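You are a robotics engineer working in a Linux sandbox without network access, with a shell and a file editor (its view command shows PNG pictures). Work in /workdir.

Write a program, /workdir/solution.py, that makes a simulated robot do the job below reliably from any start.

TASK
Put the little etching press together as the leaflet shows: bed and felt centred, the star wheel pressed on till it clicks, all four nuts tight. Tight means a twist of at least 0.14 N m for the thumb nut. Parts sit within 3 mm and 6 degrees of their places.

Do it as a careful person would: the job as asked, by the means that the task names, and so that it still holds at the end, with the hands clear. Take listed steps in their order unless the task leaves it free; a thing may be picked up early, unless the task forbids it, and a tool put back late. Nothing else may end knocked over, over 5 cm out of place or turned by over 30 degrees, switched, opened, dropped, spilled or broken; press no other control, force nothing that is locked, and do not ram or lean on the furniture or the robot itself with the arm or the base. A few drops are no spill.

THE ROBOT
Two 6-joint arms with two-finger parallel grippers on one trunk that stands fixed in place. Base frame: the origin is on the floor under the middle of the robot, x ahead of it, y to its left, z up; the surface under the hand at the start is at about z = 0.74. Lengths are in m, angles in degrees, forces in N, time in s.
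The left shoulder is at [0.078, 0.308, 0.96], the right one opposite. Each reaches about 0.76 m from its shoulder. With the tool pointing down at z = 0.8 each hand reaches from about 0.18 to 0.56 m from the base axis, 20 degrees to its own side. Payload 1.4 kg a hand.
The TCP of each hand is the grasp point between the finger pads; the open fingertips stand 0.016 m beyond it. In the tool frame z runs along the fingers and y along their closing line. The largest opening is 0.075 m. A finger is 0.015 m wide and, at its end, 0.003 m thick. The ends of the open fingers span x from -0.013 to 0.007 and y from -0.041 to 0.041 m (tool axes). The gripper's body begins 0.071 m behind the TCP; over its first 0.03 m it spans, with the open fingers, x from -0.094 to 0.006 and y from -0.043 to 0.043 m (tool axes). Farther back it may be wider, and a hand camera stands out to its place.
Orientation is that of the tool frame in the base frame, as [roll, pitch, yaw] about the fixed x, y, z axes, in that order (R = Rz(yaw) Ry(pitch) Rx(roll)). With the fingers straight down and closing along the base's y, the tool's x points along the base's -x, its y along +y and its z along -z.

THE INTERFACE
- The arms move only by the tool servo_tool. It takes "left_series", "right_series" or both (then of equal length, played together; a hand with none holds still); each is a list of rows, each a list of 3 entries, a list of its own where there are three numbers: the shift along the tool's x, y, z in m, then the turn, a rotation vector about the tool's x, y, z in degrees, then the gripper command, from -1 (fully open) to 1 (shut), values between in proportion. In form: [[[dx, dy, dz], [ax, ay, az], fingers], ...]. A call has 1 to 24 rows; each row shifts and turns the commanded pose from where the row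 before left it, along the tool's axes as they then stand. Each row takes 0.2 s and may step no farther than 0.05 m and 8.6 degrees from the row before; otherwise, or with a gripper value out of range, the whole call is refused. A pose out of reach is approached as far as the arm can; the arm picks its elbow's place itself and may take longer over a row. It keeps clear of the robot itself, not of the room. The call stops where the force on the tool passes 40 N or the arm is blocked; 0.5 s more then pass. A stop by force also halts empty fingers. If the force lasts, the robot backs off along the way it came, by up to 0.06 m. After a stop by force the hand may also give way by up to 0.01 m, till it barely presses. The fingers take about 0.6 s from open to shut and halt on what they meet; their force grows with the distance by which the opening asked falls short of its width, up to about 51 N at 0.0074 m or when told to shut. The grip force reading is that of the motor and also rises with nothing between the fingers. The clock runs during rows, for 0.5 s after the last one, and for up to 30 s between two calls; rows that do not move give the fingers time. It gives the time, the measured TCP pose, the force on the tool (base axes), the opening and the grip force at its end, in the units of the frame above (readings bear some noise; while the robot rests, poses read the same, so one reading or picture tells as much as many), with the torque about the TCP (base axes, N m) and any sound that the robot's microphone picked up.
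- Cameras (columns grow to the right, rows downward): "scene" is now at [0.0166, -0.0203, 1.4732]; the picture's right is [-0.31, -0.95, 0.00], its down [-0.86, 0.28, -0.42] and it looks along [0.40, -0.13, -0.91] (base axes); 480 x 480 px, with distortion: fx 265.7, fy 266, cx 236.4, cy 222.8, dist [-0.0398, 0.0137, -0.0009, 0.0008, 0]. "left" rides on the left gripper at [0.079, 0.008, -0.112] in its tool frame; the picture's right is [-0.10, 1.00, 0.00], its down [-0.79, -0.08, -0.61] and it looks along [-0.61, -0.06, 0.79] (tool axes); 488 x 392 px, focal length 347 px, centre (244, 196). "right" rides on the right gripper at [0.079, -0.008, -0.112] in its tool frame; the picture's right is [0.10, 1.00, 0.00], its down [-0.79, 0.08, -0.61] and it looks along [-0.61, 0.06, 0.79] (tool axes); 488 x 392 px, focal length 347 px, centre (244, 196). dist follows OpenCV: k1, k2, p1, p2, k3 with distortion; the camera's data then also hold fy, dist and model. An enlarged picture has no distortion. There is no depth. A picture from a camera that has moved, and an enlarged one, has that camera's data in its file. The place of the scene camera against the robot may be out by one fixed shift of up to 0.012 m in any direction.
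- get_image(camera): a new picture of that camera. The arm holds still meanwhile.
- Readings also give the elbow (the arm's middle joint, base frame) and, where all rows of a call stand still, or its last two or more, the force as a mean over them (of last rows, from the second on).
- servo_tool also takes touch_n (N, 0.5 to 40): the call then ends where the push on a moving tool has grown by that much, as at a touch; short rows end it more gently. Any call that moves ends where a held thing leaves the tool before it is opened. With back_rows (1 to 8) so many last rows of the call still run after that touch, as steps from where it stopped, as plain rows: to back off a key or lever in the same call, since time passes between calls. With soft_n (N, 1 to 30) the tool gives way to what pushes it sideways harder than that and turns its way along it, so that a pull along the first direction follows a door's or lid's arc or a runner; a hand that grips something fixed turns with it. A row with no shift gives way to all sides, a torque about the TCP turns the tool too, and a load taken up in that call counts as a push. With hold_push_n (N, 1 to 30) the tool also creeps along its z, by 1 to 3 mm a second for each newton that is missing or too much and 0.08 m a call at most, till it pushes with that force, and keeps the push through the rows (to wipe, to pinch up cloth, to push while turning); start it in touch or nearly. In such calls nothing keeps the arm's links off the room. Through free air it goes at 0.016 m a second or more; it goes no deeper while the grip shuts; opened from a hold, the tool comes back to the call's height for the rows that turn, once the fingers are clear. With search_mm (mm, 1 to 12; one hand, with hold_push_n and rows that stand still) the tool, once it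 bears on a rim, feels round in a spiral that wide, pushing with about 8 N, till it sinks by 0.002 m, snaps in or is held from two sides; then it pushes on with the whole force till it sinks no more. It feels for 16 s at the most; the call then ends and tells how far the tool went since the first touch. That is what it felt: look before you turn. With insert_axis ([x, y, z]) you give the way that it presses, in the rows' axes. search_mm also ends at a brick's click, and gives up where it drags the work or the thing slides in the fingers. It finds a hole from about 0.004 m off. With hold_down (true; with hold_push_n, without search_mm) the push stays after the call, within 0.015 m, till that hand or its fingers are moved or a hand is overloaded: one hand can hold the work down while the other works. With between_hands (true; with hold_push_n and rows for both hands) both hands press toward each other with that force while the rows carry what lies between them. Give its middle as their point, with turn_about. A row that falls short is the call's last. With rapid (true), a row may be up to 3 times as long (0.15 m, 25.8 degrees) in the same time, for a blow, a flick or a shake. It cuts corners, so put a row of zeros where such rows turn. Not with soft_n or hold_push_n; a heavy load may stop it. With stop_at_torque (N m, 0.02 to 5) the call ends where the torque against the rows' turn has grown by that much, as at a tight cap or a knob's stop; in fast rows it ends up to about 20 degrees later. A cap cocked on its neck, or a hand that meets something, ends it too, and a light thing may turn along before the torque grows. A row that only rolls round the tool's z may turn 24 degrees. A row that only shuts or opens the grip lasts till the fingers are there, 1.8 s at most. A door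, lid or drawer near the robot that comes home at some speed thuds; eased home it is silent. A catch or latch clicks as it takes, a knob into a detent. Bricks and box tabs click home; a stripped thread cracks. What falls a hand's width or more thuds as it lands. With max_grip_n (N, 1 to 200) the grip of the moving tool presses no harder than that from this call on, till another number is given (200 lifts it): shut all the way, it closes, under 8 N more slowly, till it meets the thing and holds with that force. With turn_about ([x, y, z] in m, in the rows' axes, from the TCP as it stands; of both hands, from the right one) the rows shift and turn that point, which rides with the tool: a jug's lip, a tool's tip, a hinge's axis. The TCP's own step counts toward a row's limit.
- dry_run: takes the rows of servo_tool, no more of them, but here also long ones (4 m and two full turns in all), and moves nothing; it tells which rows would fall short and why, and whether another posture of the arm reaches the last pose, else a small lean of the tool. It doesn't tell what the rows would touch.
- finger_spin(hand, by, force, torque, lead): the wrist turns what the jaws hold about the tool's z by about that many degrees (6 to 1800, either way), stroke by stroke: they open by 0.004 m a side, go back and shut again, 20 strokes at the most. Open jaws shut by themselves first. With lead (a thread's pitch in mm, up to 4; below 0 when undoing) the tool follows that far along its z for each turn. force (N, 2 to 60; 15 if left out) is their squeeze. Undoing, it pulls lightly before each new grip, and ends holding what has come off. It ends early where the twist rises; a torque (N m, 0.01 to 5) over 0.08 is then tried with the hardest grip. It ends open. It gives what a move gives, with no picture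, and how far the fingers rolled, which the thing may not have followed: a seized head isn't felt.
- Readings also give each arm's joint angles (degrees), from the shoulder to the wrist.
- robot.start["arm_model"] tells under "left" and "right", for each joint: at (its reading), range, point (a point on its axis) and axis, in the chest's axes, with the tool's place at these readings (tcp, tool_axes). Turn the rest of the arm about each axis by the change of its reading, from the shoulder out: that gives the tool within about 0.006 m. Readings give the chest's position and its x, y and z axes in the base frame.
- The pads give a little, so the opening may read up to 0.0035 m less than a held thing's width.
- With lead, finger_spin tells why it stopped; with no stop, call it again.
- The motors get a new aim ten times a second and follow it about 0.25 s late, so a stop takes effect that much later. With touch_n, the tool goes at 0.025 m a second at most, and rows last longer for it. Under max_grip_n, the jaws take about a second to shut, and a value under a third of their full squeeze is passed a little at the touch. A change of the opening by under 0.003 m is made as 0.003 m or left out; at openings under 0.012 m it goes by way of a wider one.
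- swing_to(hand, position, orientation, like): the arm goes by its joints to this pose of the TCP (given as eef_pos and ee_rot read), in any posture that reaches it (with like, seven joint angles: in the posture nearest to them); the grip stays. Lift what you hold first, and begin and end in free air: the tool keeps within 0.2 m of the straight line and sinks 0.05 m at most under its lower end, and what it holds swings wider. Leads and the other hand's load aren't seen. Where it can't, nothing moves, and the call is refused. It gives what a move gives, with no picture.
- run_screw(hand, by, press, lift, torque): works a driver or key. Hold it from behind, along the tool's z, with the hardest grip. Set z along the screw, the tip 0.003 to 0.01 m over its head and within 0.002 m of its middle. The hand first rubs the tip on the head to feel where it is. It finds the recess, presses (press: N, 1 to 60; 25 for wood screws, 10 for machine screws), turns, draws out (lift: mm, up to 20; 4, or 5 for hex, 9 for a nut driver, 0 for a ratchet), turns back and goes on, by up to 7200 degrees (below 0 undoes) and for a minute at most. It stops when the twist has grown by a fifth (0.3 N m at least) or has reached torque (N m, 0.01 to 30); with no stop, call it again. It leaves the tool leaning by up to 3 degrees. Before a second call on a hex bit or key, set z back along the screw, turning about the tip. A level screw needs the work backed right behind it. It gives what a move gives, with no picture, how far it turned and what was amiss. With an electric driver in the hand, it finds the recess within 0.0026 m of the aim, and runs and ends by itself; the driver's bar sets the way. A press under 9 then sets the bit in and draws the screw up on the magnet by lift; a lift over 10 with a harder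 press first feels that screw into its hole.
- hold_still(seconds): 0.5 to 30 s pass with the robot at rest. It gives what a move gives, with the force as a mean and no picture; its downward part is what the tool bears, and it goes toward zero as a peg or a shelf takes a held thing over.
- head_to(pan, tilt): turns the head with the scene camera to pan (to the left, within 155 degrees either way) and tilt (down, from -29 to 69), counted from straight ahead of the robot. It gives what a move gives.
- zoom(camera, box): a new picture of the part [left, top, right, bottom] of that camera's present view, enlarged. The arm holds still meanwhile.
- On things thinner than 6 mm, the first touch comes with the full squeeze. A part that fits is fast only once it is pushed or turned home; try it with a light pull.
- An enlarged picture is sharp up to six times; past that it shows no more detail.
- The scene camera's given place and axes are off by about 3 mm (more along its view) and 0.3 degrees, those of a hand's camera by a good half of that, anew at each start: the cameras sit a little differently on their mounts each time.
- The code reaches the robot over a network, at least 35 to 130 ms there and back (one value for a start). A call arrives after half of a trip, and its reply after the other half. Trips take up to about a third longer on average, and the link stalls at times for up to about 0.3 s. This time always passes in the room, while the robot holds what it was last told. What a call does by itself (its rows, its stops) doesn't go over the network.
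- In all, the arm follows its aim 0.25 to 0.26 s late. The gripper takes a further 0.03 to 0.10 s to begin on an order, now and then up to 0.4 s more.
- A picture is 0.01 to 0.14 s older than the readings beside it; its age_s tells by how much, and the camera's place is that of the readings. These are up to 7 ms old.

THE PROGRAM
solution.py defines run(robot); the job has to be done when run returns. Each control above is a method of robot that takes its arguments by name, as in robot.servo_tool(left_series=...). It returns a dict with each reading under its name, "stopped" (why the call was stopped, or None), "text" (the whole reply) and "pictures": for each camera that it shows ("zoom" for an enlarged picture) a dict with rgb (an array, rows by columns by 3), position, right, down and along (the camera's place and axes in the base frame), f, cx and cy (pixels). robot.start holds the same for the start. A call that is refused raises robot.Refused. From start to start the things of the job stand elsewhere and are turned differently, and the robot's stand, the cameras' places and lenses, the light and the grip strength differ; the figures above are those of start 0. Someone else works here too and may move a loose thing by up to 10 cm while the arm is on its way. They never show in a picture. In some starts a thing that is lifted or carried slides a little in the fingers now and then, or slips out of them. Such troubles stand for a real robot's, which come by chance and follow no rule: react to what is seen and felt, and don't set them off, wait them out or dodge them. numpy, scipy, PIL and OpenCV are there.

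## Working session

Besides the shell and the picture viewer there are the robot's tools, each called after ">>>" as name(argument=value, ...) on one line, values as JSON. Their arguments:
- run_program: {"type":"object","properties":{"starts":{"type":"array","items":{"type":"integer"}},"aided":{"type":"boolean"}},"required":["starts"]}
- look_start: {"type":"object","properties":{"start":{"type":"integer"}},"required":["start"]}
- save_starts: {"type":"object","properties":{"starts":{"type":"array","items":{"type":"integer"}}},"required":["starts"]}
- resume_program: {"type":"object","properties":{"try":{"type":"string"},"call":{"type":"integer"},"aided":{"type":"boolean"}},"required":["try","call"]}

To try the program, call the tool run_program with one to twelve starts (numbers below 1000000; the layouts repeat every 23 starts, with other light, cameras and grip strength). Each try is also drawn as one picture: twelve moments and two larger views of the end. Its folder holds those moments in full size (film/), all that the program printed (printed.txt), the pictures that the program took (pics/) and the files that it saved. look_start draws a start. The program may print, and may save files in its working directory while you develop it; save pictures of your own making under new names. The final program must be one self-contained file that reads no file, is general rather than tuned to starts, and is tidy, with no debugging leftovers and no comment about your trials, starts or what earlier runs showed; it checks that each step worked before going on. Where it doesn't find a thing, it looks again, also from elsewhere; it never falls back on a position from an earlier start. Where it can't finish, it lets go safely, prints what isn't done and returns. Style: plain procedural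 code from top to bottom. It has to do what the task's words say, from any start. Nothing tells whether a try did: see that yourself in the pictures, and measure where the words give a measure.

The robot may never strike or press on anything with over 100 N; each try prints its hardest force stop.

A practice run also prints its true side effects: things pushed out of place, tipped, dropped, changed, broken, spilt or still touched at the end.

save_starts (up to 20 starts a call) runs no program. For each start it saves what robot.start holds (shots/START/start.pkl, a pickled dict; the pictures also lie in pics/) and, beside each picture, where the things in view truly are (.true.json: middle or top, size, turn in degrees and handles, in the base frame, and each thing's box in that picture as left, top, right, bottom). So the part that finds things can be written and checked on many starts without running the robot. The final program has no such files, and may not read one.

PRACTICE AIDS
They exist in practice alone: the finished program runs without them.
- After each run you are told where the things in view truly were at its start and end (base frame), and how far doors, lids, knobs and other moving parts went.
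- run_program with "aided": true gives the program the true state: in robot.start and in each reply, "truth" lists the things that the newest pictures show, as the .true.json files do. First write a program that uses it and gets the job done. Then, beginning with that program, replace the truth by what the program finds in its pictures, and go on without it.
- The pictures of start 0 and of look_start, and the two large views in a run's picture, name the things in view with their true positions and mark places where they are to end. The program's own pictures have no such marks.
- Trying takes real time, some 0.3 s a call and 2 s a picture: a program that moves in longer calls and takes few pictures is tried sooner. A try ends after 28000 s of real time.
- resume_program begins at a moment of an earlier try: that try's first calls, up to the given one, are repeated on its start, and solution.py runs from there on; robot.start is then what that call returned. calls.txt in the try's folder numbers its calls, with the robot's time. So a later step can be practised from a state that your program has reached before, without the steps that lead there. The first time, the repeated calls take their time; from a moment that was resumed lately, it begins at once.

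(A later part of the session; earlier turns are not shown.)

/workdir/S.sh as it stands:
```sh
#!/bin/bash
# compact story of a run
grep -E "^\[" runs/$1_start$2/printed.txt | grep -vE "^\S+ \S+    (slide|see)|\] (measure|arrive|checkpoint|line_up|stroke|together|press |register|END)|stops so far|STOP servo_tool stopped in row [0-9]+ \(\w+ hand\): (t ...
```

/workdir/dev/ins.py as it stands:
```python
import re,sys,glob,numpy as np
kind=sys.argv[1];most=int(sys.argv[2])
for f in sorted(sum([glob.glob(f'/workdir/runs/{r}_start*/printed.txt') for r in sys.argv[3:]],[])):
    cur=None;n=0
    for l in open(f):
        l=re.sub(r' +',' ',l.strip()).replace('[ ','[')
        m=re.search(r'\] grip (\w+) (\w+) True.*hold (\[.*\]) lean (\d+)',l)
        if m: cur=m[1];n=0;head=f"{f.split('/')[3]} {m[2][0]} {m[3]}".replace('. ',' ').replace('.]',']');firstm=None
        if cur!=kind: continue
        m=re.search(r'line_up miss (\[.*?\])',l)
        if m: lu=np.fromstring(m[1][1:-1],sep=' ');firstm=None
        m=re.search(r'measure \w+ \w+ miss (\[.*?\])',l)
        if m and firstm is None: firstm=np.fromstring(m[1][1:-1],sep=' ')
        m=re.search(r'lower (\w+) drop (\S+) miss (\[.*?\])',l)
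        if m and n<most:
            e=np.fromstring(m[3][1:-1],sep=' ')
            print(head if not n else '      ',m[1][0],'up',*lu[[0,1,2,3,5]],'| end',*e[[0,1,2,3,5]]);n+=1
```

View /workdir/pics/m.png

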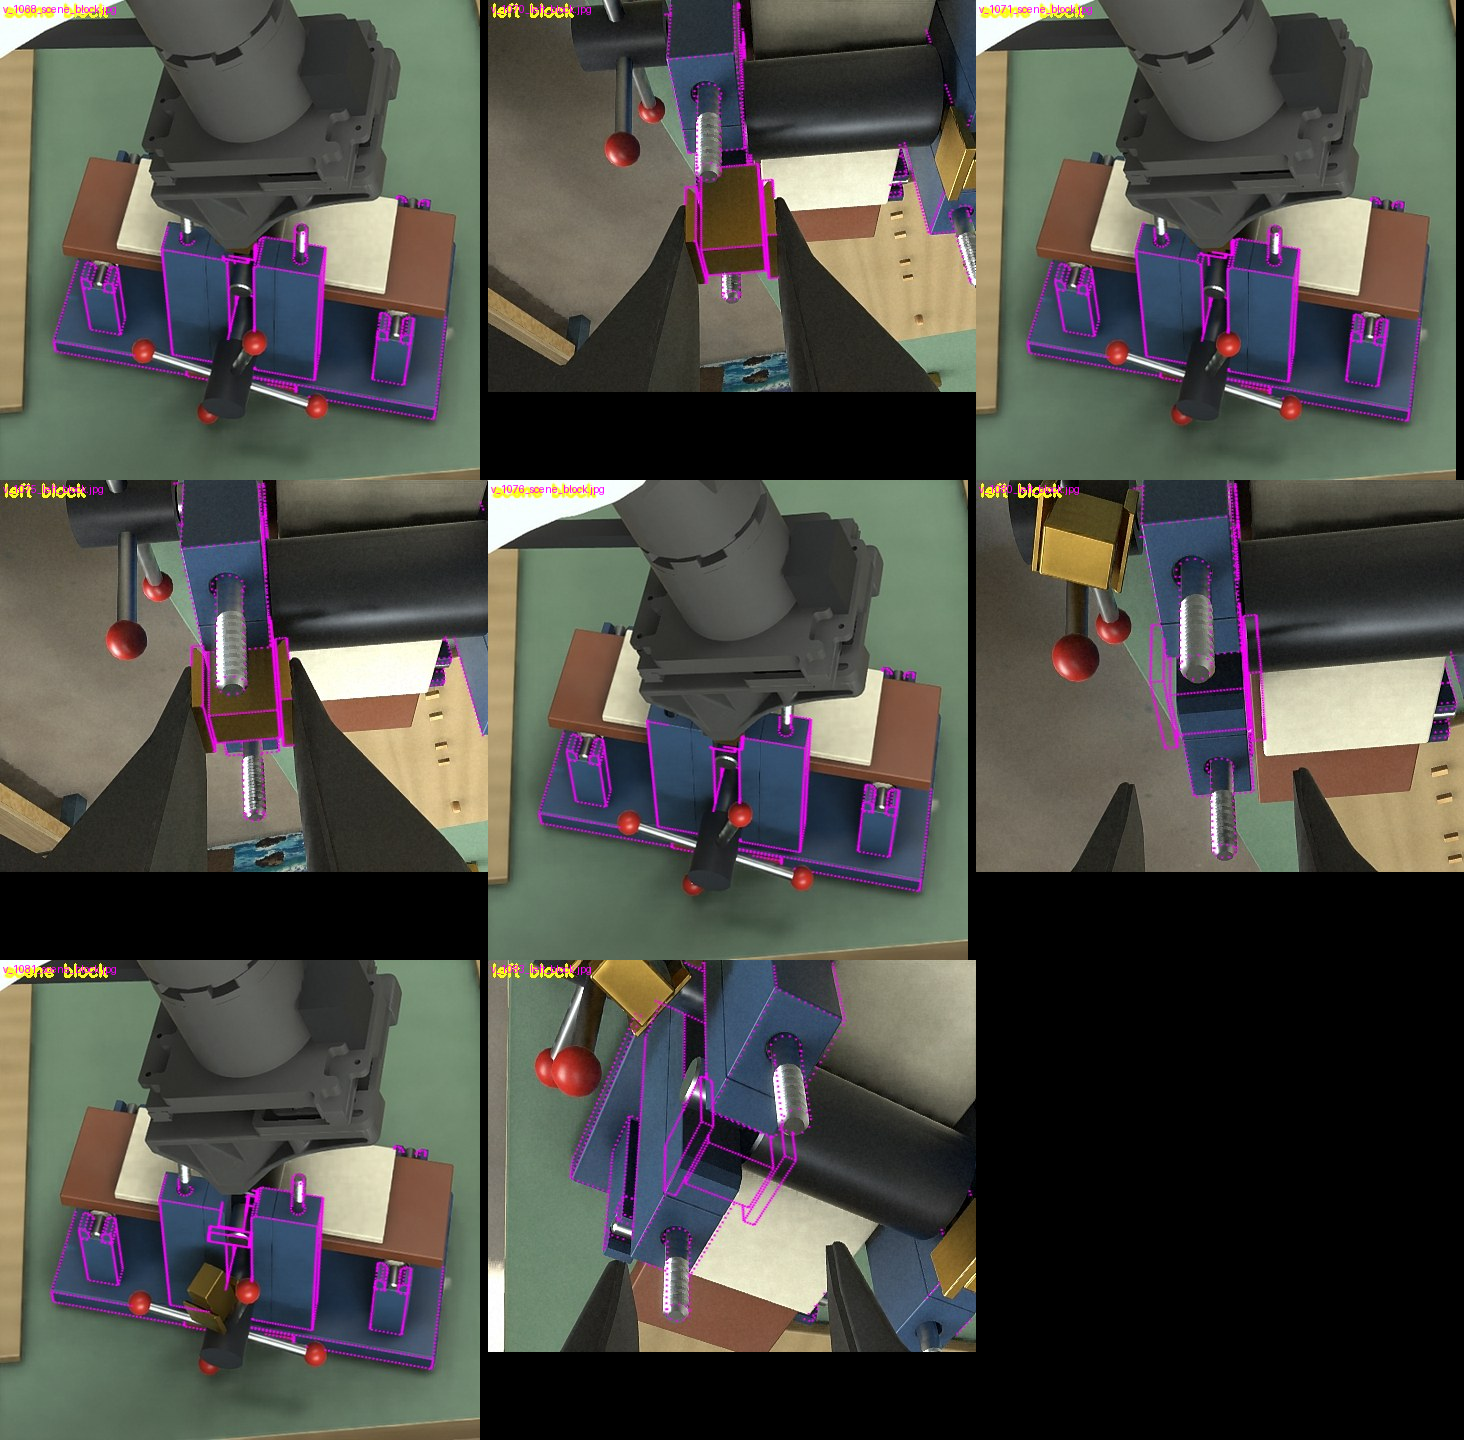

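```bash
cd /workdir && python3 dev/ins.py block 3 034 036 037 038 040 | cut -c1-150; grep -h "lower\|release.*block" runs/0{37,38,40}_start*/printed.txt | grep -B1 "release.*block" | cut -c1-140 | grep -v "^--" | head -70
```

```text
034_start0 r [-2 0 17 0 180 0] F up 0.5 0.7 -22.8 0.0 0.1 | end 0.7 0.8 -17.0 -0.3 0.2
       T up -0.1 0.3 -21.0 0.0 0.1 | end -0.7 0.1 -1.9 -0.4 0.4
034_start0 l [7 -0 19 -174 0 47] T up 0.1 -0.8 -22.5 0.0 0.2 | end -1.9 0.4 0.7 0.1 -0.0
034_start2 l [-2 0 17 0 180 0] F up 0.2 0.3 -20.8 0.2 -0.2 | end -0.7 1.5 -6.1 0.8 0.2
       T up 0.4 0.2 -23.8 0.0 0.4 | end -0.5 -0.2 1.8 -0.0 -0.4
034_start2 l [0 16 20 110 110 -30] T up -0.3 -0.0 -22.9 -0.1 0.0 | end 0.2 1.4 -5.6 0.4 -0.6
034_start5 l [-2 0 17 0 180 0] T up -0.1 0.2 -23.3 0.1 -0.0 | end -0.1 0.5 2.3 0.4 -0.2
034_start5 l [-1 -0 17 -0 -170 -0] T up -0.1 -0.3 -22.5 -0.0 0.0 | end 0.5 0.1 1.8 0.4 0.2
034_start8 l [-7 0 19 0 150 0] F up 0.4 0.3 -20.1 0.1 0.0 | end -0.2 0.3 -17.1 -0.1 -0.2
       F up -0.3 0.1 -22.5 -0.2 -0.0 | end -1.3 -0.4 -12.5 -0.6 -0.2
       T up 0.4 -1.0 -21.1 0.0 0.0 | end -1.9 -0.4 0.7 -0.3 -0.1
037_start18 l [1 0 17 -0 -160 -0] T up -0.1 0.2 -22.9 0.0 -0.1 | end 0.1 -0.1 0.9 0.6 -0.4
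037_start18 l [2 -0 17 -180 0 0] T up -0.1 0.4 -22.2 -0.0 0.1 | end 1.0 0.0 1.4 -0.0 0.1
037_start20 l [1 0 17 -0 -160 -0] T up -0.0 0.5 -21.0 0.1 0.1 | end -0.3 -0.1 0.3 -0.4 -0.3
037_start20 l [4 -0 16 -179 0 16] T up -0.1 0.1 -22.4 0.2 0.1 | end -0.2 3.5 2.6 0.2 2.3
037_start21 l [-6 0 15 0 150 0] T up -0.2 0.5 -22.6 -0.2 0.1 | end 2.9 -0.5 -2.8 -0.3 -0.4
037_start21 l [-4 0 16 0 170 0] F up -0.2 -0.6 -22.1 -0.1 0.1 | end 0.2 -0.2 -17.2 -0.3 0.0
       T up 0.1 0.1 -21.6 -0.0 -0.1 | end 0.9 -0.2 -2.4 0.2 0.8
037_start22 l [-4 0 16 0 170 0] F up 0.1 0.3 -22.8 -0.1 -0.0 | end 0.5 -1.1 -16.6 0.4 -0.1
       T up -0.0 -0.5 -22.8 -0.3 0.3 | end -1.1 -0.1 0.7 0.2 -0.6
037_start22 l [1 -0 17 -0 -160 -0] F up 0.2 -0.5 -22.9 0.3 0.4 | end 0.2 4.4 -13.3 1.2 0.0
       F up 0.1 0.3 -22.4 0.3 -0.3 | end -0.1 -0.4 -7.9 0.3 -0.1
       F up -0.1 -1.4 -23.5 -0.0 0.1 | end -0.5 -0.6 -6.7 0.2 0.5
037_start23 r [-2 0 17 0 180 0] T up 0.5 0.4 -22.2 0.3 0.0 | end -0.8 -0.1 1.6 -0.5 -0.1
037_start23 l [-13 0 17 163 -0 76] F up 0.1 -0.3 -22.4 -0.3 0.1 | end -0.2 0.5 -9.7 0.5 -0.1
       F up -0.3 -0.5 -21.5 -0.3 -0.0 | end -2.4 -1.7 -8.5 -1.0 -0.7
       T up -0.5 -1.7 -23.2 -0.1 -0.1 | end -1.2 0.1 1.6 -0.4 -0.1
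037_start30 l [4 -0 16 -179 0 16] T up -0.1 0.2 -22.2 0.1 -0.2 | end -1.6 0.9 -4.4 0.1 -0.2
038_start24 l [1 0 17 -0 -160 -0] F up 0.3 -0.5 -22.7 -0.1 0.1 | end 0.4 1.0 -6.4 -0.0 0.4
       T up 0.3 -0.2 -23.5 -0.1 0.2 | end 0.4 -0.1 0.9 -0.4 -0.1
038_start24 l [2 0 17 180 0 0] T up 0.0 0.2 -21.5 0.0 0.1 | end -1.2 0.5 2.6 -0.1 0.2
038_start33 l [-6 0 17 174 -0 47] F up 0.1 -0.4 -22.2 -0.1 -0.2 | end -0.7 -2.4 -8.8 -0.2 -0.7
       T up -0.2 -0.2 -22.2 -0.0 0.0 | end -0.5 0.5 -0.7 0.0 0.3
038_start33 l [5 0 16 -177 -0 31] T up -0.5 -0.4 -22.8 -0.2 0.0 | end -1.0 -0.1 -3.3 0.0 0.2
038_start34 l [-2 0 17 0 180 0] T up 0.2 -0.1 -24.2 -0.1 0.2 | end -1.4 -0.3 0.7 0.0 -0.0
038_start34 l [-4 0 16 0 170 -0] F up 0.1 0.3 -23.0 0.1 0.1 | end 1.4 -2.0 -17.1 0.4 -0.1
       T up 0.3 0.5 -21.2 0.1 -0.2 | end -0.8 -0.1 0.5 -0.2 -0.2
040_start36 l [-4 0 16 0 170 0] T up -0.4 0.6 -23.0 0.2 0.1 | end -0.9 -0.2 -0.9 -0.0 -0.5
040_start36 l [5 0 16 -177 -0 31] F up 0.6 -0.3 -23.1 -0.0 0.1 | end 1.3 -0.5 -18.3 -0.0 -0.1
       T up -0.5 -1.1 -24.4 0.3 0.2 | end -1.9 -0.5 -4.2 -0.1 -0.0
040_start43 l [-3 0 17 169 0 62] T up -0.1 -0.6 -22.1 0.1 0.0 | end 0.3 -1.0 0.3 -0.6 -0.0
040_start43 l [-5 0 16 0 160 0] T up -0.0 -0.0 -23.3 0.1 -0.0 | end 1.3 1.4 -6.4 0.1 -0.2
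[644 t1217] lower True drop 0.0 miss [ 0.1 -0.1  0.9  0.6  1.1 -0.4] 
[649 t1222] release 0 [('block', array([ 0.5,  0.2,  0.3,  1. ,  1.4, -0.2]))] 
[679 t1280] lower True drop 0.0 miss [ 1.   0.   1.4 -0.  -0.1  0.1] 
[684 t1286] release 1 [('block', array([ 0.6,  0.3,  0.4,  0.4,  2.4, -0.1]))] 
[545 t983] lower True drop 0.0 miss [-0.3 -0.1  0.3 -0.4  0.7 -0.3] 
[550 t989] release 0 [('block', array([-0.7, -0.4, -0. ,  0.3,  0.1,  0.3]))] 
[576 t1035] lower True drop 0.0 miss [-0.2  3.5  2.6  0.2 -0.3  2.3] 
[580 t1040] release 1 [('block', array([ 0.1,  0.1,  0.6,  0.1, -2.7,  0. ]))] 
[539 t999] lower True drop 3.0 miss [ 2.9 -0.5 -2.8 -0.3 -0.8 -0.4] 
[544 t1004] release 0 [('block', array([-0. , -0.2, -0.3, -0. , -2.6, -1.2]))] 
[588 t1086] lower True drop 3.0 miss [ 0.9 -0.2 -2.4  0.2 -0.6  0.8] 
[593 t1090] release 1 [('block', array([ 0.3,  0.2,  0.1, -0.4, -3.1, -0.3]))] 
[581 t1041] lower True drop 0.0 miss [-1.1 -0.1  0.7  0.2  1.5 -0.6] 
[585 t1045] release 0 [('block', array([-0.8, -0.4,  0.1,  0. , -0.8, -0.6]))] 
[671 t1221] lower True drop 0.0 miss [-0.9 -0.   1.   0.8  1.6 -1.1] 
[676 t1226] release 1 [('block', array([-0.1,  0.1,  0.6, -0.3, -0. ,  0.1]))] 
[1375 t2344] lower True drop 0.0 miss [-0.8 -0.1  1.6 -0.5  0.9 -0.1] 
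[1380 t2348] release 0 [('block', array([-0.8, -0.1, -0.1,  0.2, -0.7,  0.1]))] 
[1445 t2475] lower True drop 0.0 miss [-1.2  0.1  1.6 -0.4  0.7 -0.1] 
[1450 t2480] release 1 [('block', array([-0.2,  1.1,  0.2,  0.2, -1.2, -0.7]))] 
[678 t1188] lower True drop 3.0 miss [-1.6  0.9 -4.4  0.1  1.1 -0.2] 
[683 t1192] release 0 [('block', array([-0.3, -0.1,  0.9, -0. ,  3.2, -0.5]))] 
[1538 t2330] lower True drop 0.0 miss [ 0.4 -0.1  0.9 -0.4 -0.8 -0.1] 
[1543 t2335] release 0 [('block', array([-0. ,  0.6,  0.7, -0.2,  0.1, -0.4]))] 
[1570 t2378] lower True drop 0.0 miss [-1.2  0.5  2.6 -0.1 -0.1  0.2] 
[1575 t2383] release 1 [('block', array([ 0.1,  0.4,  0.7, -0.2, -0.1,  0. ]))] 
[1241 t2060] lower True drop 3.0 miss [-0.5  0.5 -0.7  0.   0.1  0.3] 
[1245 t2064] release 0 [('block', array([-0.5,  0.4, -0.4,  0.3, -0.4, -0.1]))] 
[1271 t2108] lower True drop 3.0 miss [-1.  -0.1 -3.3  0.  -0.   0.2] 
[1276 t2112] release 1 [('block', array([ 0.2, -0.1, -0.4,  0.5, -2.5, -0.1]))] 
[789 t1327] lower True drop 0.0 miss [-1.4 -0.3  0.7  0.   1.1 -0. ] 
[794 t1332] release 0 [('block', array([ 0.1, -0.2,  0.1, -0.1,  2.1, -0.6]))] 
[838 t1409] lower True drop 0.0 miss [-0.8 -0.1  0.5 -0.2  0.7 -0.2] 
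[842 t1412] release 1 [('block', array([-0.2,  0.5,  0.8,  0.1,  3.2, -0.1]))] 
[514 t856] lower True drop 0.0 miss [-0.9 -0.2 -0.9 -0.   1.4 -0.5] 
[519 t861] release 0 [('block', array([-0.1, -0.3,  0.2,  0.2,  2.2, -0.2]))] 
[562 t930] lower True drop 3.0 miss [-1.9 -0.5 -4.2 -0.1  0.7 -0. ] 
[571 t948] release 1 [('block', array([-0.1, -0.9,  0.1,  0.4,  3.2, -0.6]))] 
[1044 t1699] lower True drop 0.0 miss [ 0.3 -1.   0.3 -0.6 -0.5 -0. ] 
[1049 t1703] release 0 [('block', array([ 0.5, -0.5,  0. , -0.2,  3.3, -0.3]))] 
```

```bash
cd /workdir && python3 dev/ins.py wheel 3 034 036 037 038 040 | cut -c1-150; ./S.sh 040 36 "set_aside False|draw_nearer False|enter|creep" | cut -c1-140 | sed -n '1,95p'
```

```text
034_start0 r [-5 5 31 54 131 -20] F up 0.6 17.0 0.4 -0.2 0.1 | end 2.1 11.7 0.3 0.2 0.8
       T up -0.2 16.3 0.6 -0.0 0.0 | end 0.4 0.3 -1.2 -1.7 0.2
034_start2 r [-5 5 29 50 122 -24] T up 0.4 15.1 -0.3 0.1 -0.1 | end -0.7 1.5 -0.5 0.1 -0.0
034_start4 r [-9 -9 34 -47 113 27] F up -0.5 18.0 -0.1 0.3 -0.0 | end 1.2 11.5 5.7 0.0 -0.6
       F up 0.1 17.6 0.2 -0.0 -0.3 | end 2.5 9.0 8.4 1.8 -0.6
       T up 1.8 15.6 -0.0 -0.1 0.1 | end 0.1 3.1 2.8 1.3 -0.5
034_start5 r [-5 5 31 54 131 -20] T up 0.2 16.8 -0.7 0.1 -0.0 | end -0.0 0.5 -0.3 -0.2 -0.0
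034_start6 r [8 8 31 129 53 -74] F up -0.1 16.8 0.4 0.2 0.1 | end -0.0 11.3 1.9 1.2 0.5
       T up -0.6 16.8 0.3 0.2 0.2 | end -1.3 2.1 0.6 -2.3 -2.7
034_start8 r [-5 -5 36 -144 -60 -53] T up -0.3 17.0 -0.3 -0.1 -0.1 | end -3.4 1.6 -0.3 -1.0 -3.9
037_start18 r [-8 8 31 47 113 -27] T up -0.1 17.0 -0.5 0.1 -0.1 | end 0.3 1.1 0.4 0.8 0.4
037_start20 r [-6 6 30 47 113 -27] T up 0.2 16.7 -0.4 0.0 -0.1 | end 1.3 0.1 -0.9 0.1 0.1
037_start21 r [-8 8 31 47 113 -27] F up 0.4 16.0 0.3 0.0 0.1 | end 1.9 14.2 -0.7 1.7 -0.7
       F up -0.5 16.1 -0.5 -0.2 0.1 | end -0.3 11.5 8.1 -0.4 9.2
       T up 0.2 15.3 -0.2 -0.3 0.2 | end 0.9 -0.1 0.8 0.8 2.5
037_start22 r [5 5 31 144 60 -53] T up -0.2 16.7 0.2 0.1 -0.1 | end -1.1 0.9 -0.3 0.1 0.1
037_start23 r [-5 5 31 54 131 -20] F up 0.6 17.3 0.3 -0.2 -0.3 | end -0.8 11.5 0.4 -0.0 0.3
       T up 0.2 16.2 -0.2 0.1 -0.5 | end 0.6 1.0 -2.1 -2.1 0.1
037_start30 r [-5 5 31 54 131 -20] T up -0.0 16.1 0.1 -0.0 0.0 | end -0.0 0.4 0.8 0.1 0.1
038_start24 r [-9 -9 36 -47 113 27] T up 0.1 16.0 0.1 -0.1 -0.2 | end -1.5 -14.0 0.8 0.1 2.6
038_start26 r [-2 -2 36 -144 -60 -53] F up 0.2 16.0 -0.5 -0.0 0.1 | end -1.1 12.0 1.7 1.0 -0.5
       T up 0.8 16.1 0.0 -0.2 0.2 | end -0.2 0.3 0.2 0.2 -0.3
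038_start33 r [-9 -9 36 -47 113 27] T up 0.2 16.7 -0.2 0.1 -0.2 | end 0.3 2.0 1.1 0.0 -0.6
038_start34 r [-5 5 31 54 131 -20] F up 0.1 16.3 0.3 0.1 0.0 | end 1.4 12.5 -0.9 0.0 1.5
       T up 0.4 16.3 0.4 -0.1 -0.2 | end -0.4 0.6 -1.2 0.8 0.1
038_start39 r [5 5 31 144 60 -53] F up -0.0 16.6 -0.2 -0.1 0.3 | end -0.0 12.3 0.5 0.4 1.0
       T up -0.4 17.2 -0.3 -0.2 0.3 | end 0.5 1.0 -1.0 0.7 0.2
038_start42 r [-9 -9 36 -47 113 27] F up -0.4 15.6 -0.6 0.1 0.0 | end 4.2 12.0 2.2 1.2 -0.4
       F up -0.1 15.1 -0.2 0.1 0.1 | end 2.3 6.2 12.8 0.9 -0.4
       F up 5.1 14.9 -4.0 -0.5 0.1 | end 3.4 6.6 11.6 1.1 -0.2
038_start42 r [-1 -1 34 -151 -63 -41] T up 0.1 15.9 -0.2 0.1 0.5 | end 2.0 2.2 1.0 0.3 0.9
040_start36 r [-1 -1 34 -151 -63 -41] T up 0.4 17.0 0.1 0.2 0.2 | end 0.1 1.5 0.7 0.2 -0.1
040_start37 r [-9 9 36 47 113 -27] T up -0.4 17.8 0.5 0.1 0.2 | end 0.8 0.5 0.3 -0.3 -0.2
040_start43 r [-5 5 29 50 122 -24] F up -0.5 17.0 0.4 0.1 0.2 | end -1.0 16.5 1.6 0.7 0.4
       T up 1.2 17.5 -0.3 0.1 0.1 | end -1.0 0.3 0.3 -1.0 -0.9
040_start49 r [-2 -2 36 -144 -60 -53] T up -0.3 16.7 0.5 -0.1 0.1 | end -0.5 1.3 1.1 1.1 -0.3
040_start62 r [5 5 31 144 60 -53] T up -0.4 16.8 0.2 -0.0 0.1 | end -0.1 2.4 -0.6 0.2 0.3
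040_start65 r [-9 -9 36 -47 113 27] F up -0.2 16.2 -0.1 -0.1 0.1 | end 1.2 15.0 1.4 1.1 -0.5
       F up 1.6 16.5 -0.7 -0.0 0.2 | end 6.1 11.0 -12.2 -15.6 7.1
[33 t58] [[82.05 82.05]
[33 t58] better_stances [([404., -10., -15.]), array([404., -30., -15.])] 
[45 t114] grip nut left True cost 6.6 open 22.6 hold [ -1. -0. 16. -23. 178. 0.] lean 0 
[55 t131] put_down [420. 448. 747. 0. 0. 0.] 
[55 t131] set_aside True nut [419. 448. 747. 1. 0. -0.] cpu5
[55 t131] better_stances [([404., -10., -15.]), array([404., -30., -15.])] 
[66 t154] grip base left True cost 6.1 open 10.1 hold [-84. 35. 62. 0. 150. -0.] lean 30 
[77 t176] grip base right True cost 6.0 open 17.9 hold [ 78. -43. 59. -98. 98. 45.] lean 50 
[90 t198] haul miss [ 9.9 0.4 -0.2 0. -0. 1.1] 
[90 t198] better_stances [] 
[103 t227] grip cheek left True cost 4.2 open 32.4 hold [-23. 7. 109. 104. 104. -38.] lean 39 
[118 t247] lower False drop 0.0 miss [ 1.5 -2.3 -138.7 -0.1 0.3 -0.5] 
[137 t275] lower False drop 0.0 miss [ 1.8 -1.7 -139.6 0.9 0.4 -0.1] 
[150 t288] lower False drop 0.0 miss [ 2.4 1.3 -139.2 1. 0.4 -0.1] 
[168 t315] lower True drop 0.0 miss [-0.7 -0.4 -0.2 0.1 -0.2 -0.3] 
[173 t320] release 0 [('cheek', ([-0.6, -0.7, 0. , -0.3, -0.1, 0.1]))] 
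[183 t338] grip cheek left True cost 2.7 open 32.4 hold [-23. 7. 109. 104. 104. -38.] lean 39 
[205 t370] lower True drop 0.0 miss [ 0.3 -0.3 -1.6 0. -0.2 -0.4] 
[210 t375] release 1 [('cheek', ([-0.6, 0.3, -1.6, -0.3, 0. , 0. ]))] 
[223 t409] grip guide right True cost 14.4 open 12.9 hold [ 0. 7. 13. 110. 110. -30.] lean 29 
[241 t437] lower True drop 0.0 miss [-0.4 0.1 -0.3 0.3 0. 0.1] 
[247 t443] release 0 [('guide', ([-0.2, 0.5, -0.4, 0.2, 0. , 0.3]))] 
[260 t470] grip guide left True cost 5.3 open 12.9 hold [ 0. 1. 12. 127. 127. -0.] lean 1 
[278 t494] lower True drop 0.0 miss [ 0.5 -1.6 -1.7 -1.3 0. -0.1] 
[283 t499] release 1 [('guide', ([ 0.8, -0.8, -1.6, -2.8, 0. , -0.1]))] 
[295 t526] grip drive right True cost 17.4 open 29.6 hold [ 0. -11. 12. -122. 122. 11.] lean 11 
[317 t557] lower True drop 34.0 miss [ -7.2 2.6 -33.8 1.1 0. 10. ] cpu3
[322 t563] release 0 [('drive', ([-0. , 0.7, 0.1, 0.8, 0. , -0.4]))] 
[333 t586] grip wheel right True cost 9.2 open 20.7 hold [ -1. -1. 34. -151. -63. -41.] lean 30 
[352 t615] TEXT heard: snap
[354 t615] lower True drop 0.0 miss [ 0.1 1.5 0.7 0.2 0. -0.1] 
[360 t621] release 0 [('wheel', ([ 0.6, 1.9, 0.1, -0.3, 0. , -0.1]))] 
[372 t643] grip bed right True cost 24.8 open 55.4 hold [ 83. 0. 14. -11. 160. -2.] lean 22 
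[394 t672] lower True drop 2.0 miss [-2.2 -1.8 -1.1 -1.2 -0.3 -0.5] 
[405 t684] release 0 [('bed', ([-0.3, 1.1, -0.2, -3. , 0.3, -0.1]))] 
[415 t701] grip felt right True cost 13.3 open 53.8 hold [-62. 0. 16. 177. -0. 31.] lean 20 
[432 t730] lower True drop 4.0 miss [ 1. 3.3 -2.8 0.1 -0.5 0.3] 
[446 t746] release 0 [('felt', ([ 0.1, 0.5, 0.1, -0.8, -1.4, -0.5]))] 
[458 t770] grip top right True cost 3.5 open 29.3 hold [ 0. 5. 11. 116. 116. -21.] lean 22 
[479 t797] lower True drop 5.0 miss [-0.2 0.5 -4. 0. 0. -0.3] cpu3
[484 t802] release 0 [('top', ([-0. , -0. , 0.8, -0.1, 0. , -0.3]))] 
[496 t830] grip block left True cost 1.7 open 21.8 hold [ -4. 0. 16. 0. 170. 0.] lean 9 
[514 t856] lower True drop 0.0 miss [-0.9 -0.2 -0.9 -0. 1.4 -0.5] 
[519 t861] release 0 [('block', ([-0.1, -0.3, 0.2, 0.2, 2.2, -0.2]))] 
[528 t877] grip block left True cost 2.4 open 22.2 hold [ 5. 0. 16. -177. -0. 31.] lean 20 
[545 t903] lower False drop 3.0 miss [ 1.3 -0.5 -18.3 -0. -0.2 -0.1] 
[562 t930] lower True drop 3.0 miss [-1.9 -0.5 -4.2 -0.1 0.7 -0. ] 
[571 t948] release 1 [('block', ([-0.1, -0.9, 0.1, 0.4, 3.2, -0.6]))] 
[582 t967] grip bridge left True cost 7.9 open 14.8 hold [-15. 0. 14. 0. 170. -0.] lean 11 
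[596 t984] lower True drop 0.0 miss [-1.2 0.1 1. -0.1 -0.2 -0.5] 
[601 t989] release 0 [('bridge', ([-0. , 0.3, -0.5, 0.1, 0.3, -0.2]))] 
[612 t1009] grip bridge left True cost 29.7 open 15.2 hold [ -1. 3. 14. 0. 178. -25.] lean 16 
[622 t1024] put_down [408. 544. 745. 0. 0. 30.] 
[622 t1024] set_aside True bridge [407. 545. 745. 2. 0. 30.] 
[631 t1035] grip bridge left True cost 11.9 open 14.8 hold [-14. 0. 17. 0. 170. -0.] lean 10 
[646 t1056] lower True drop 0.0 miss [-0.1 0.3 0.1 -0.4 -0.8 -0.2] 
[650 t1059] release 1 [('bridge', ([0.4, 0.6, 0.2, 0. , 0.5, 0.1]))] 
[660 t1080] grip nut left True cost 6.5 open 22.2 hold [ -3. 3. 15. 62. 149. -11.] lean 18 
[675 t1100] lower True drop 6.5 miss [-0. 0.6 -8.4 -0.1 -0.1 0. ] 
[678 t1108] pull 0.4 [ 0.3 -1. -1.2] [-0.2 -0.2 0.4 0.3 0.5 -0. ]
[683 t1112] release 0 [('nut', ([ 0.3, 0.2, -7.2, -0.4, -0.2, 0. ]))] 
[693 t1132] grip nut left True cost 9.3 open 22.6 hold [ -3. -3. 15. -62. 149. 11.] lean 20 
[712 t1156] lower True drop 6.5 miss [-4.6 0.9 -9.3 0.3 0.8 0. ] 
[715 t1162] pull 6.9 [-3.7 3.9 -2.5] [-0.6 0.6 6.9 0.1 0.2 -0. ]
[732 t1190] lower True drop 6.5 miss [ 1.5 -0.6 -9.2 -4.3 0. 0. ] 
[735 t1197] pull 10.3 [-6. 4.1 -2.3] [ 0. 0.1 10.3 -0.2 -0.1 -0.1]
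[748 t1213] lower True drop 6.5 miss [ 1.1 2. -8.4 -0. -0. 0. ] 
[751 t1221] pull 0.6 [ 4.1 -4. 4.2] [-0.2 -0.3 0.6 0.3 0.5 -0. ]
[756 t1224] release 1 [('nut', ([-0.3, 1. , -6.9, -0.5, -0.4, 0. ]))] 
[768 t1247] grip nut left True cost 5.4 open 22.6 hold [ -2. -2. 16. -65. 158. 6.] lean 11 
[782 t1263] lower True drop 6.5 miss [ 0.4 0.5 -8.3 -0.2 -0.1 0. ] 
[784 t1270] pull 0.5 [ 3.1 -2.8 2.4] [-0.4 0.1 0.5 0.3 0.4 -0.4]
[789 t1274] release 2 [('nut', ([ 0.2, 0.6, -7.1, 0.3, -0.4, 0. ]))] 
[798 t1290] grip nut left True cost 5.9 open 22.2 hold [ 1. 3. 16. 138. 106. -12.] lean 9 
[812 t1309] lower True drop 6.5 miss [ 1.3 0.9 -8.8 -0.4 -0.2 0. ] 
[815 t1316] pull 0.2 [ 3.3 -4.4 1.7] [ 0.2 -0.1 0.2 0.1 0.2 -0.1]
[820 t1319] release 3 [('nut', ([-1. , 0.6, -4.9, -0.3, -0.4, 0. ]))] 
[820 t1319] screw 0 3.0
[873 t1454] screw 1 3.0
[941 t1637] screw 2 3.0
[1000 t1799] screw 3 3.0
[1073 t2004] centre [[-0.5, -0.9, 0.0], [-1.2, -0.1, 0.0]]
[1073 t2004] screw 0 1.7
[1109 t2073] screw 1 1.7
[1134 t2123] screw 2 1.7
[1148 t2152] screw 3 1.7
[1167 t2189] screw 0 0.4
[1195 t2248] screw 1 0.4
[1210 t2281] screw 2 0.4
[1240 t2342] screw 3 0.4
[1240 t2342] screw 0 None
[1253 t2360] screw 1 None
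[1271 t2396] screw 2 None
[1287 t2426] screw 3 None
[1304 t2460] screw 0 None
```

```bash
cd /workdir && cp -r src src_040 && grep -n "class Record" -A6 src/10*.py; grep -n "^def obstacles" -B0 -A14 src/60*.py; grep -n "^def apart" -A32 src/10*.py; grep -n "doubtful" src/*.py; sed -n '/^def find_missing/,$p' src/65_survey.py; cat dev/plan.py
```

```text
21:class Record:
22-    """Just some named values."""
23-
24-    def __init__(self, **values):
25-        self.__dict__.update(values)
26-
27-
23:def obstacles(arm, without=()):
24-    """The shapes and poses of all that an arm has to plan around, but for the table; an empty hand can make way."""
25-    bodies = [part for part in world.parts if part.found and part not in carried(arm)] + world.boards + world.fixtures
26-    things = [(body.shape, where(body)) for body in bodies if body not in without] + [(TRUNK, np.eye(4))]
27-    return things + (shapes_of(other(arm)) if other(arm).load else [])
28-
29-
30-def apart(shape, poses, second, T, most):
31-    """How far a shape at each of the poses is from a second shape at T, up to most."""
32-    result = np.full(len(poses), float(most))
33-    M = inverse(T) @ poses
34-    centres = spot(M, (shape.low + shape.high) / 2)
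35-    outside = np.maximum(second.low - centres, centres - second.high).clip(0)
36-    near = np.flatnonzero(norm(outside) < norm(shape.high - shape.low) / 2 + most)
37-    for batch in np.array_split(near, len(near) // 200 + 1) if len(near) else ():
src/55_find.py:238:    part.found, part.sought, part.doubtful = True, False, found.quality < 0.78
src/65_survey.py:17:                                        sought=False, doubtful=False, seated=False, number=None, twist=0.0, drags=[], tight=False))
src/75_skills.py:272:        world.phantoms += [spot(where(part))] * part.doubtful
def find_missing():
    """Look for newly lost parts: from the head where they last were, then everywhere, then with the hands."""
    def lost():
        return [part for part in missing() if not part.sought]

    if not lost():
        return
    for arm in world.arms:
        park(arm)
    poses = [where(part) for part in lost() if where(part)[2, 3] > 0]
    if poses:
        review(surroundings(poses))
    if lost():
        review(overview())
    places = [spot(T) for T in poses + [where(board) for board in world.boards]]
    places += [spot(where(world.base), x * X) for x in (60, -60)]
    for aside, place in itertools.product((0, 50, -50), places):
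        for arm in sorted(world.arms, key=lambda arm: -arm.side * place[1]):
            if lost() and not arm.load:
                try:
                    travel(arm, vantage(arm, np.r_[place[:2], TABLE], 300, aside, -10, 40))
                except Trouble:
                    continue
                review(zoom(arm.camera, np.zeros(2), arm.camera.size))
                park(arm)
    for part in missing():
        part.sought = True


def get_ready():
    """Find everything, and learn the errors of both arms."""
    survey()
    for arm in world.arms:
        use(arm)
        calibrate(arm)
    settle_red_side()
    map_table(world.overview)
from off import *
from col import truth_pose
import json,glob
def truths(s):
    T={}
    for f in glob.glob(f'/workdir/shots/{s}/pics/*.true.json'):
        d=json.load(open(f))
        for t in (d if isinstance(d,list) else d.get('things',d)): T[t['name'],tuple(t['centre'])]=t
    return list(T.values())
STAND={0:(0,0)}
for v,ks in {(0,50):(1,5,12),(50,50):(7,17),(50,100):(13,),(100,100):(6,8,10,14),(100,150):(2,),(150,150):(16,),(100,200):(4,9,11,15,18),(100,250):(3,19)}.items():
    for k in ks: STAND[k]=v
NOM=dict(base=[(420,-150,744,0)],cheek=[(555,60,749,90),(555,170,749,90)],guide=[(400,28,756,90),(400,80,756,90)],drive=[(382,-327,764,-90)],wheel=[(335,-480,749,45)],bed=[(552,-415,762,90)],felt=[(470,-440,759.5,90)],top=[(385,-389,764,90)],block=[(381,218,763,144),(395,140,763,90)],bridge=[(475,60,762,90),(475,170,762,90)],nut=[(297,223,756,0),(295,171,756,0),(438,120,756,0),(330,60,756,0)])
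def scene(s):
    reset();st=pickle.load(open('/workdir/shots/0/start.pkl','rb'))
    class R: start=st
    wake(R)
    for a in world.arms:
        a.read=solve(a,shift([200,500*a.side,1010])@pointing(40*a.side,10));a.tool=forward(a,a.read)
    d=np.r_[STAND[s],0];world.d=d
    for c in ((440,110),(445,-410)): world.boards.append(add_body(shift(np.r_[c,TABLE]+d),six(1,1),shape=make_shape([box(-150,150,-120,120,0,9)],4)))
    world.fixtures.append(Record(shape=make_shape([box(630,1000,-420,30,740,1020)],50),T=shift(d),on=None,found=True))
    world.rim=np.array([[245,-900,740],[245,700,740],[1000,700,740],[1000,-900,740.]])+d;world.table=ConvexHull(world.rim[:,:2]).equations
    ts=truths(s);guessed=[]
    for k,noms in NOM.items():
        mine=[t for t in ts if NAMES.get(t['name'])==k];poses=[]
        for t in mine:
            T=truth_pose(t)
            if k in('block','nut') and t['tilt']>20: T=grounded(SHAPES[k],T@turn(X,90))
            poses.append(T)
        for n in sorted(noms,key=lambda n:-min([norm(spot(T)-n[:3]-d) for T in poses],default=0)):
            if len(poses)<len(noms): poses.append(shift(n[:3]+d)@turn(Z,n[3]));guessed.append(k)
        for T in poses: world.parts.append(add_body(T,six(1,1),kind=k,shape=SHAPES[k],found=True,seated=False,number=None,sought=False));world.base=world.parts[0]
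    world.base=world.parts[0];world.racks=[(p.shape,where(p)) for p in world.parts if p.kind in RACKED];return guessed
def sim(s):
    g=scene(s);t0=time.time();o=[f'{P6(where(world.base))[[0,1,5]]}']
    places=stances();costs=job_costs(places);best=cheapest(costs,3);o.append('best '+' '.join(f'{P6(places[i])[[0,1,5]]}{costs[i]:.0f}' for i in best))
    for _ in range(5):
        goals=better_stances(places,costs,0)
        if not len(goals): break
        for goal in goals:
            if carry_picks(straight_path(goal)): world.base.T=goal;o.append(f'MOVE{P6(goal)[[0,1,5]]}');break
        else:
            lib.clear_and_haul=lambda pk,path,sw:(setattr(world.base,'T',path[-1]),o.append(f'PULL{pk[0].arm.name[0]}{P6(path[-1])[[0,1,5]]}'))
            if not pull_nearer(): o.append('NOCARRY');break
    o.append(f'J{job_costs(where(world.base)[None])[0]:.0f}')
    for kind in SEATS:
      while open_seats(kind):
        n=open_seats(kind)[0];loose=[p for p in parts_of(kind) if not p.seated]
        if kind=='wheel': o.append(f"strays {[p.kind for p in blockers(where(world.base)[None],True)]}")
        c=sorted([(c,p) for p in loose for c in direct_picks(p,n,where(p))[:4]],key=lambda x:x[0].cost);p=loose[0];q=None
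        for c0,p0 in c:
            q=seat_plan(c0.arm,p0,n,c0.square,c0.width)
            if q: p=p0;o.append(f"{kind} {c0.arm.name[0]}{c0.cost:.0f}"+(f" d{q.drop:.0f}" if q.drop else ''));break
        if not q:
            pl=free_places(p,shunned_by_base());ow=onward_costs(p,pl,where(world.base));c1=detour_picks(p,pl,ow) if len(pl) else [];o.append(f"{kind} {'NOSEAT ' if c else ''}VIA({len(pl)},{ow.min():.0f}) "+(f"{c1[0].arm.name[0]}{c1[0].cost:.0f}" if c1 else 'NONE'))
            if not c1 and kind in RAISED and getattr(p,'drawn',0)<2:
                h=min(hooks(p,True),key=lambda h:h.cost,default=None);p.drawn=getattr(p,'drawn',0)+1
                if h: o.append(f'HOOK {h.arm.name[0]}{h.cost:.0f} lean{angle_between(h.tools[0,:3,2],-Z):.0f} end{h.tools[0,0,3]:.0f} turn{yaw_of(h.swing):.0f}');p.T=p.T@h.swing;continue
        p.T=SEATS[kind][n];p.on=world.base;p.seated=True;p.number=n
    print(s,STAND[s],'guessed',g,' | '.join(o),f'{time.time()-t0:.0f}s\n',flush=True)
if __name__=='__main__':
    for a in sys.argv[1:]: sim(int(a))
```

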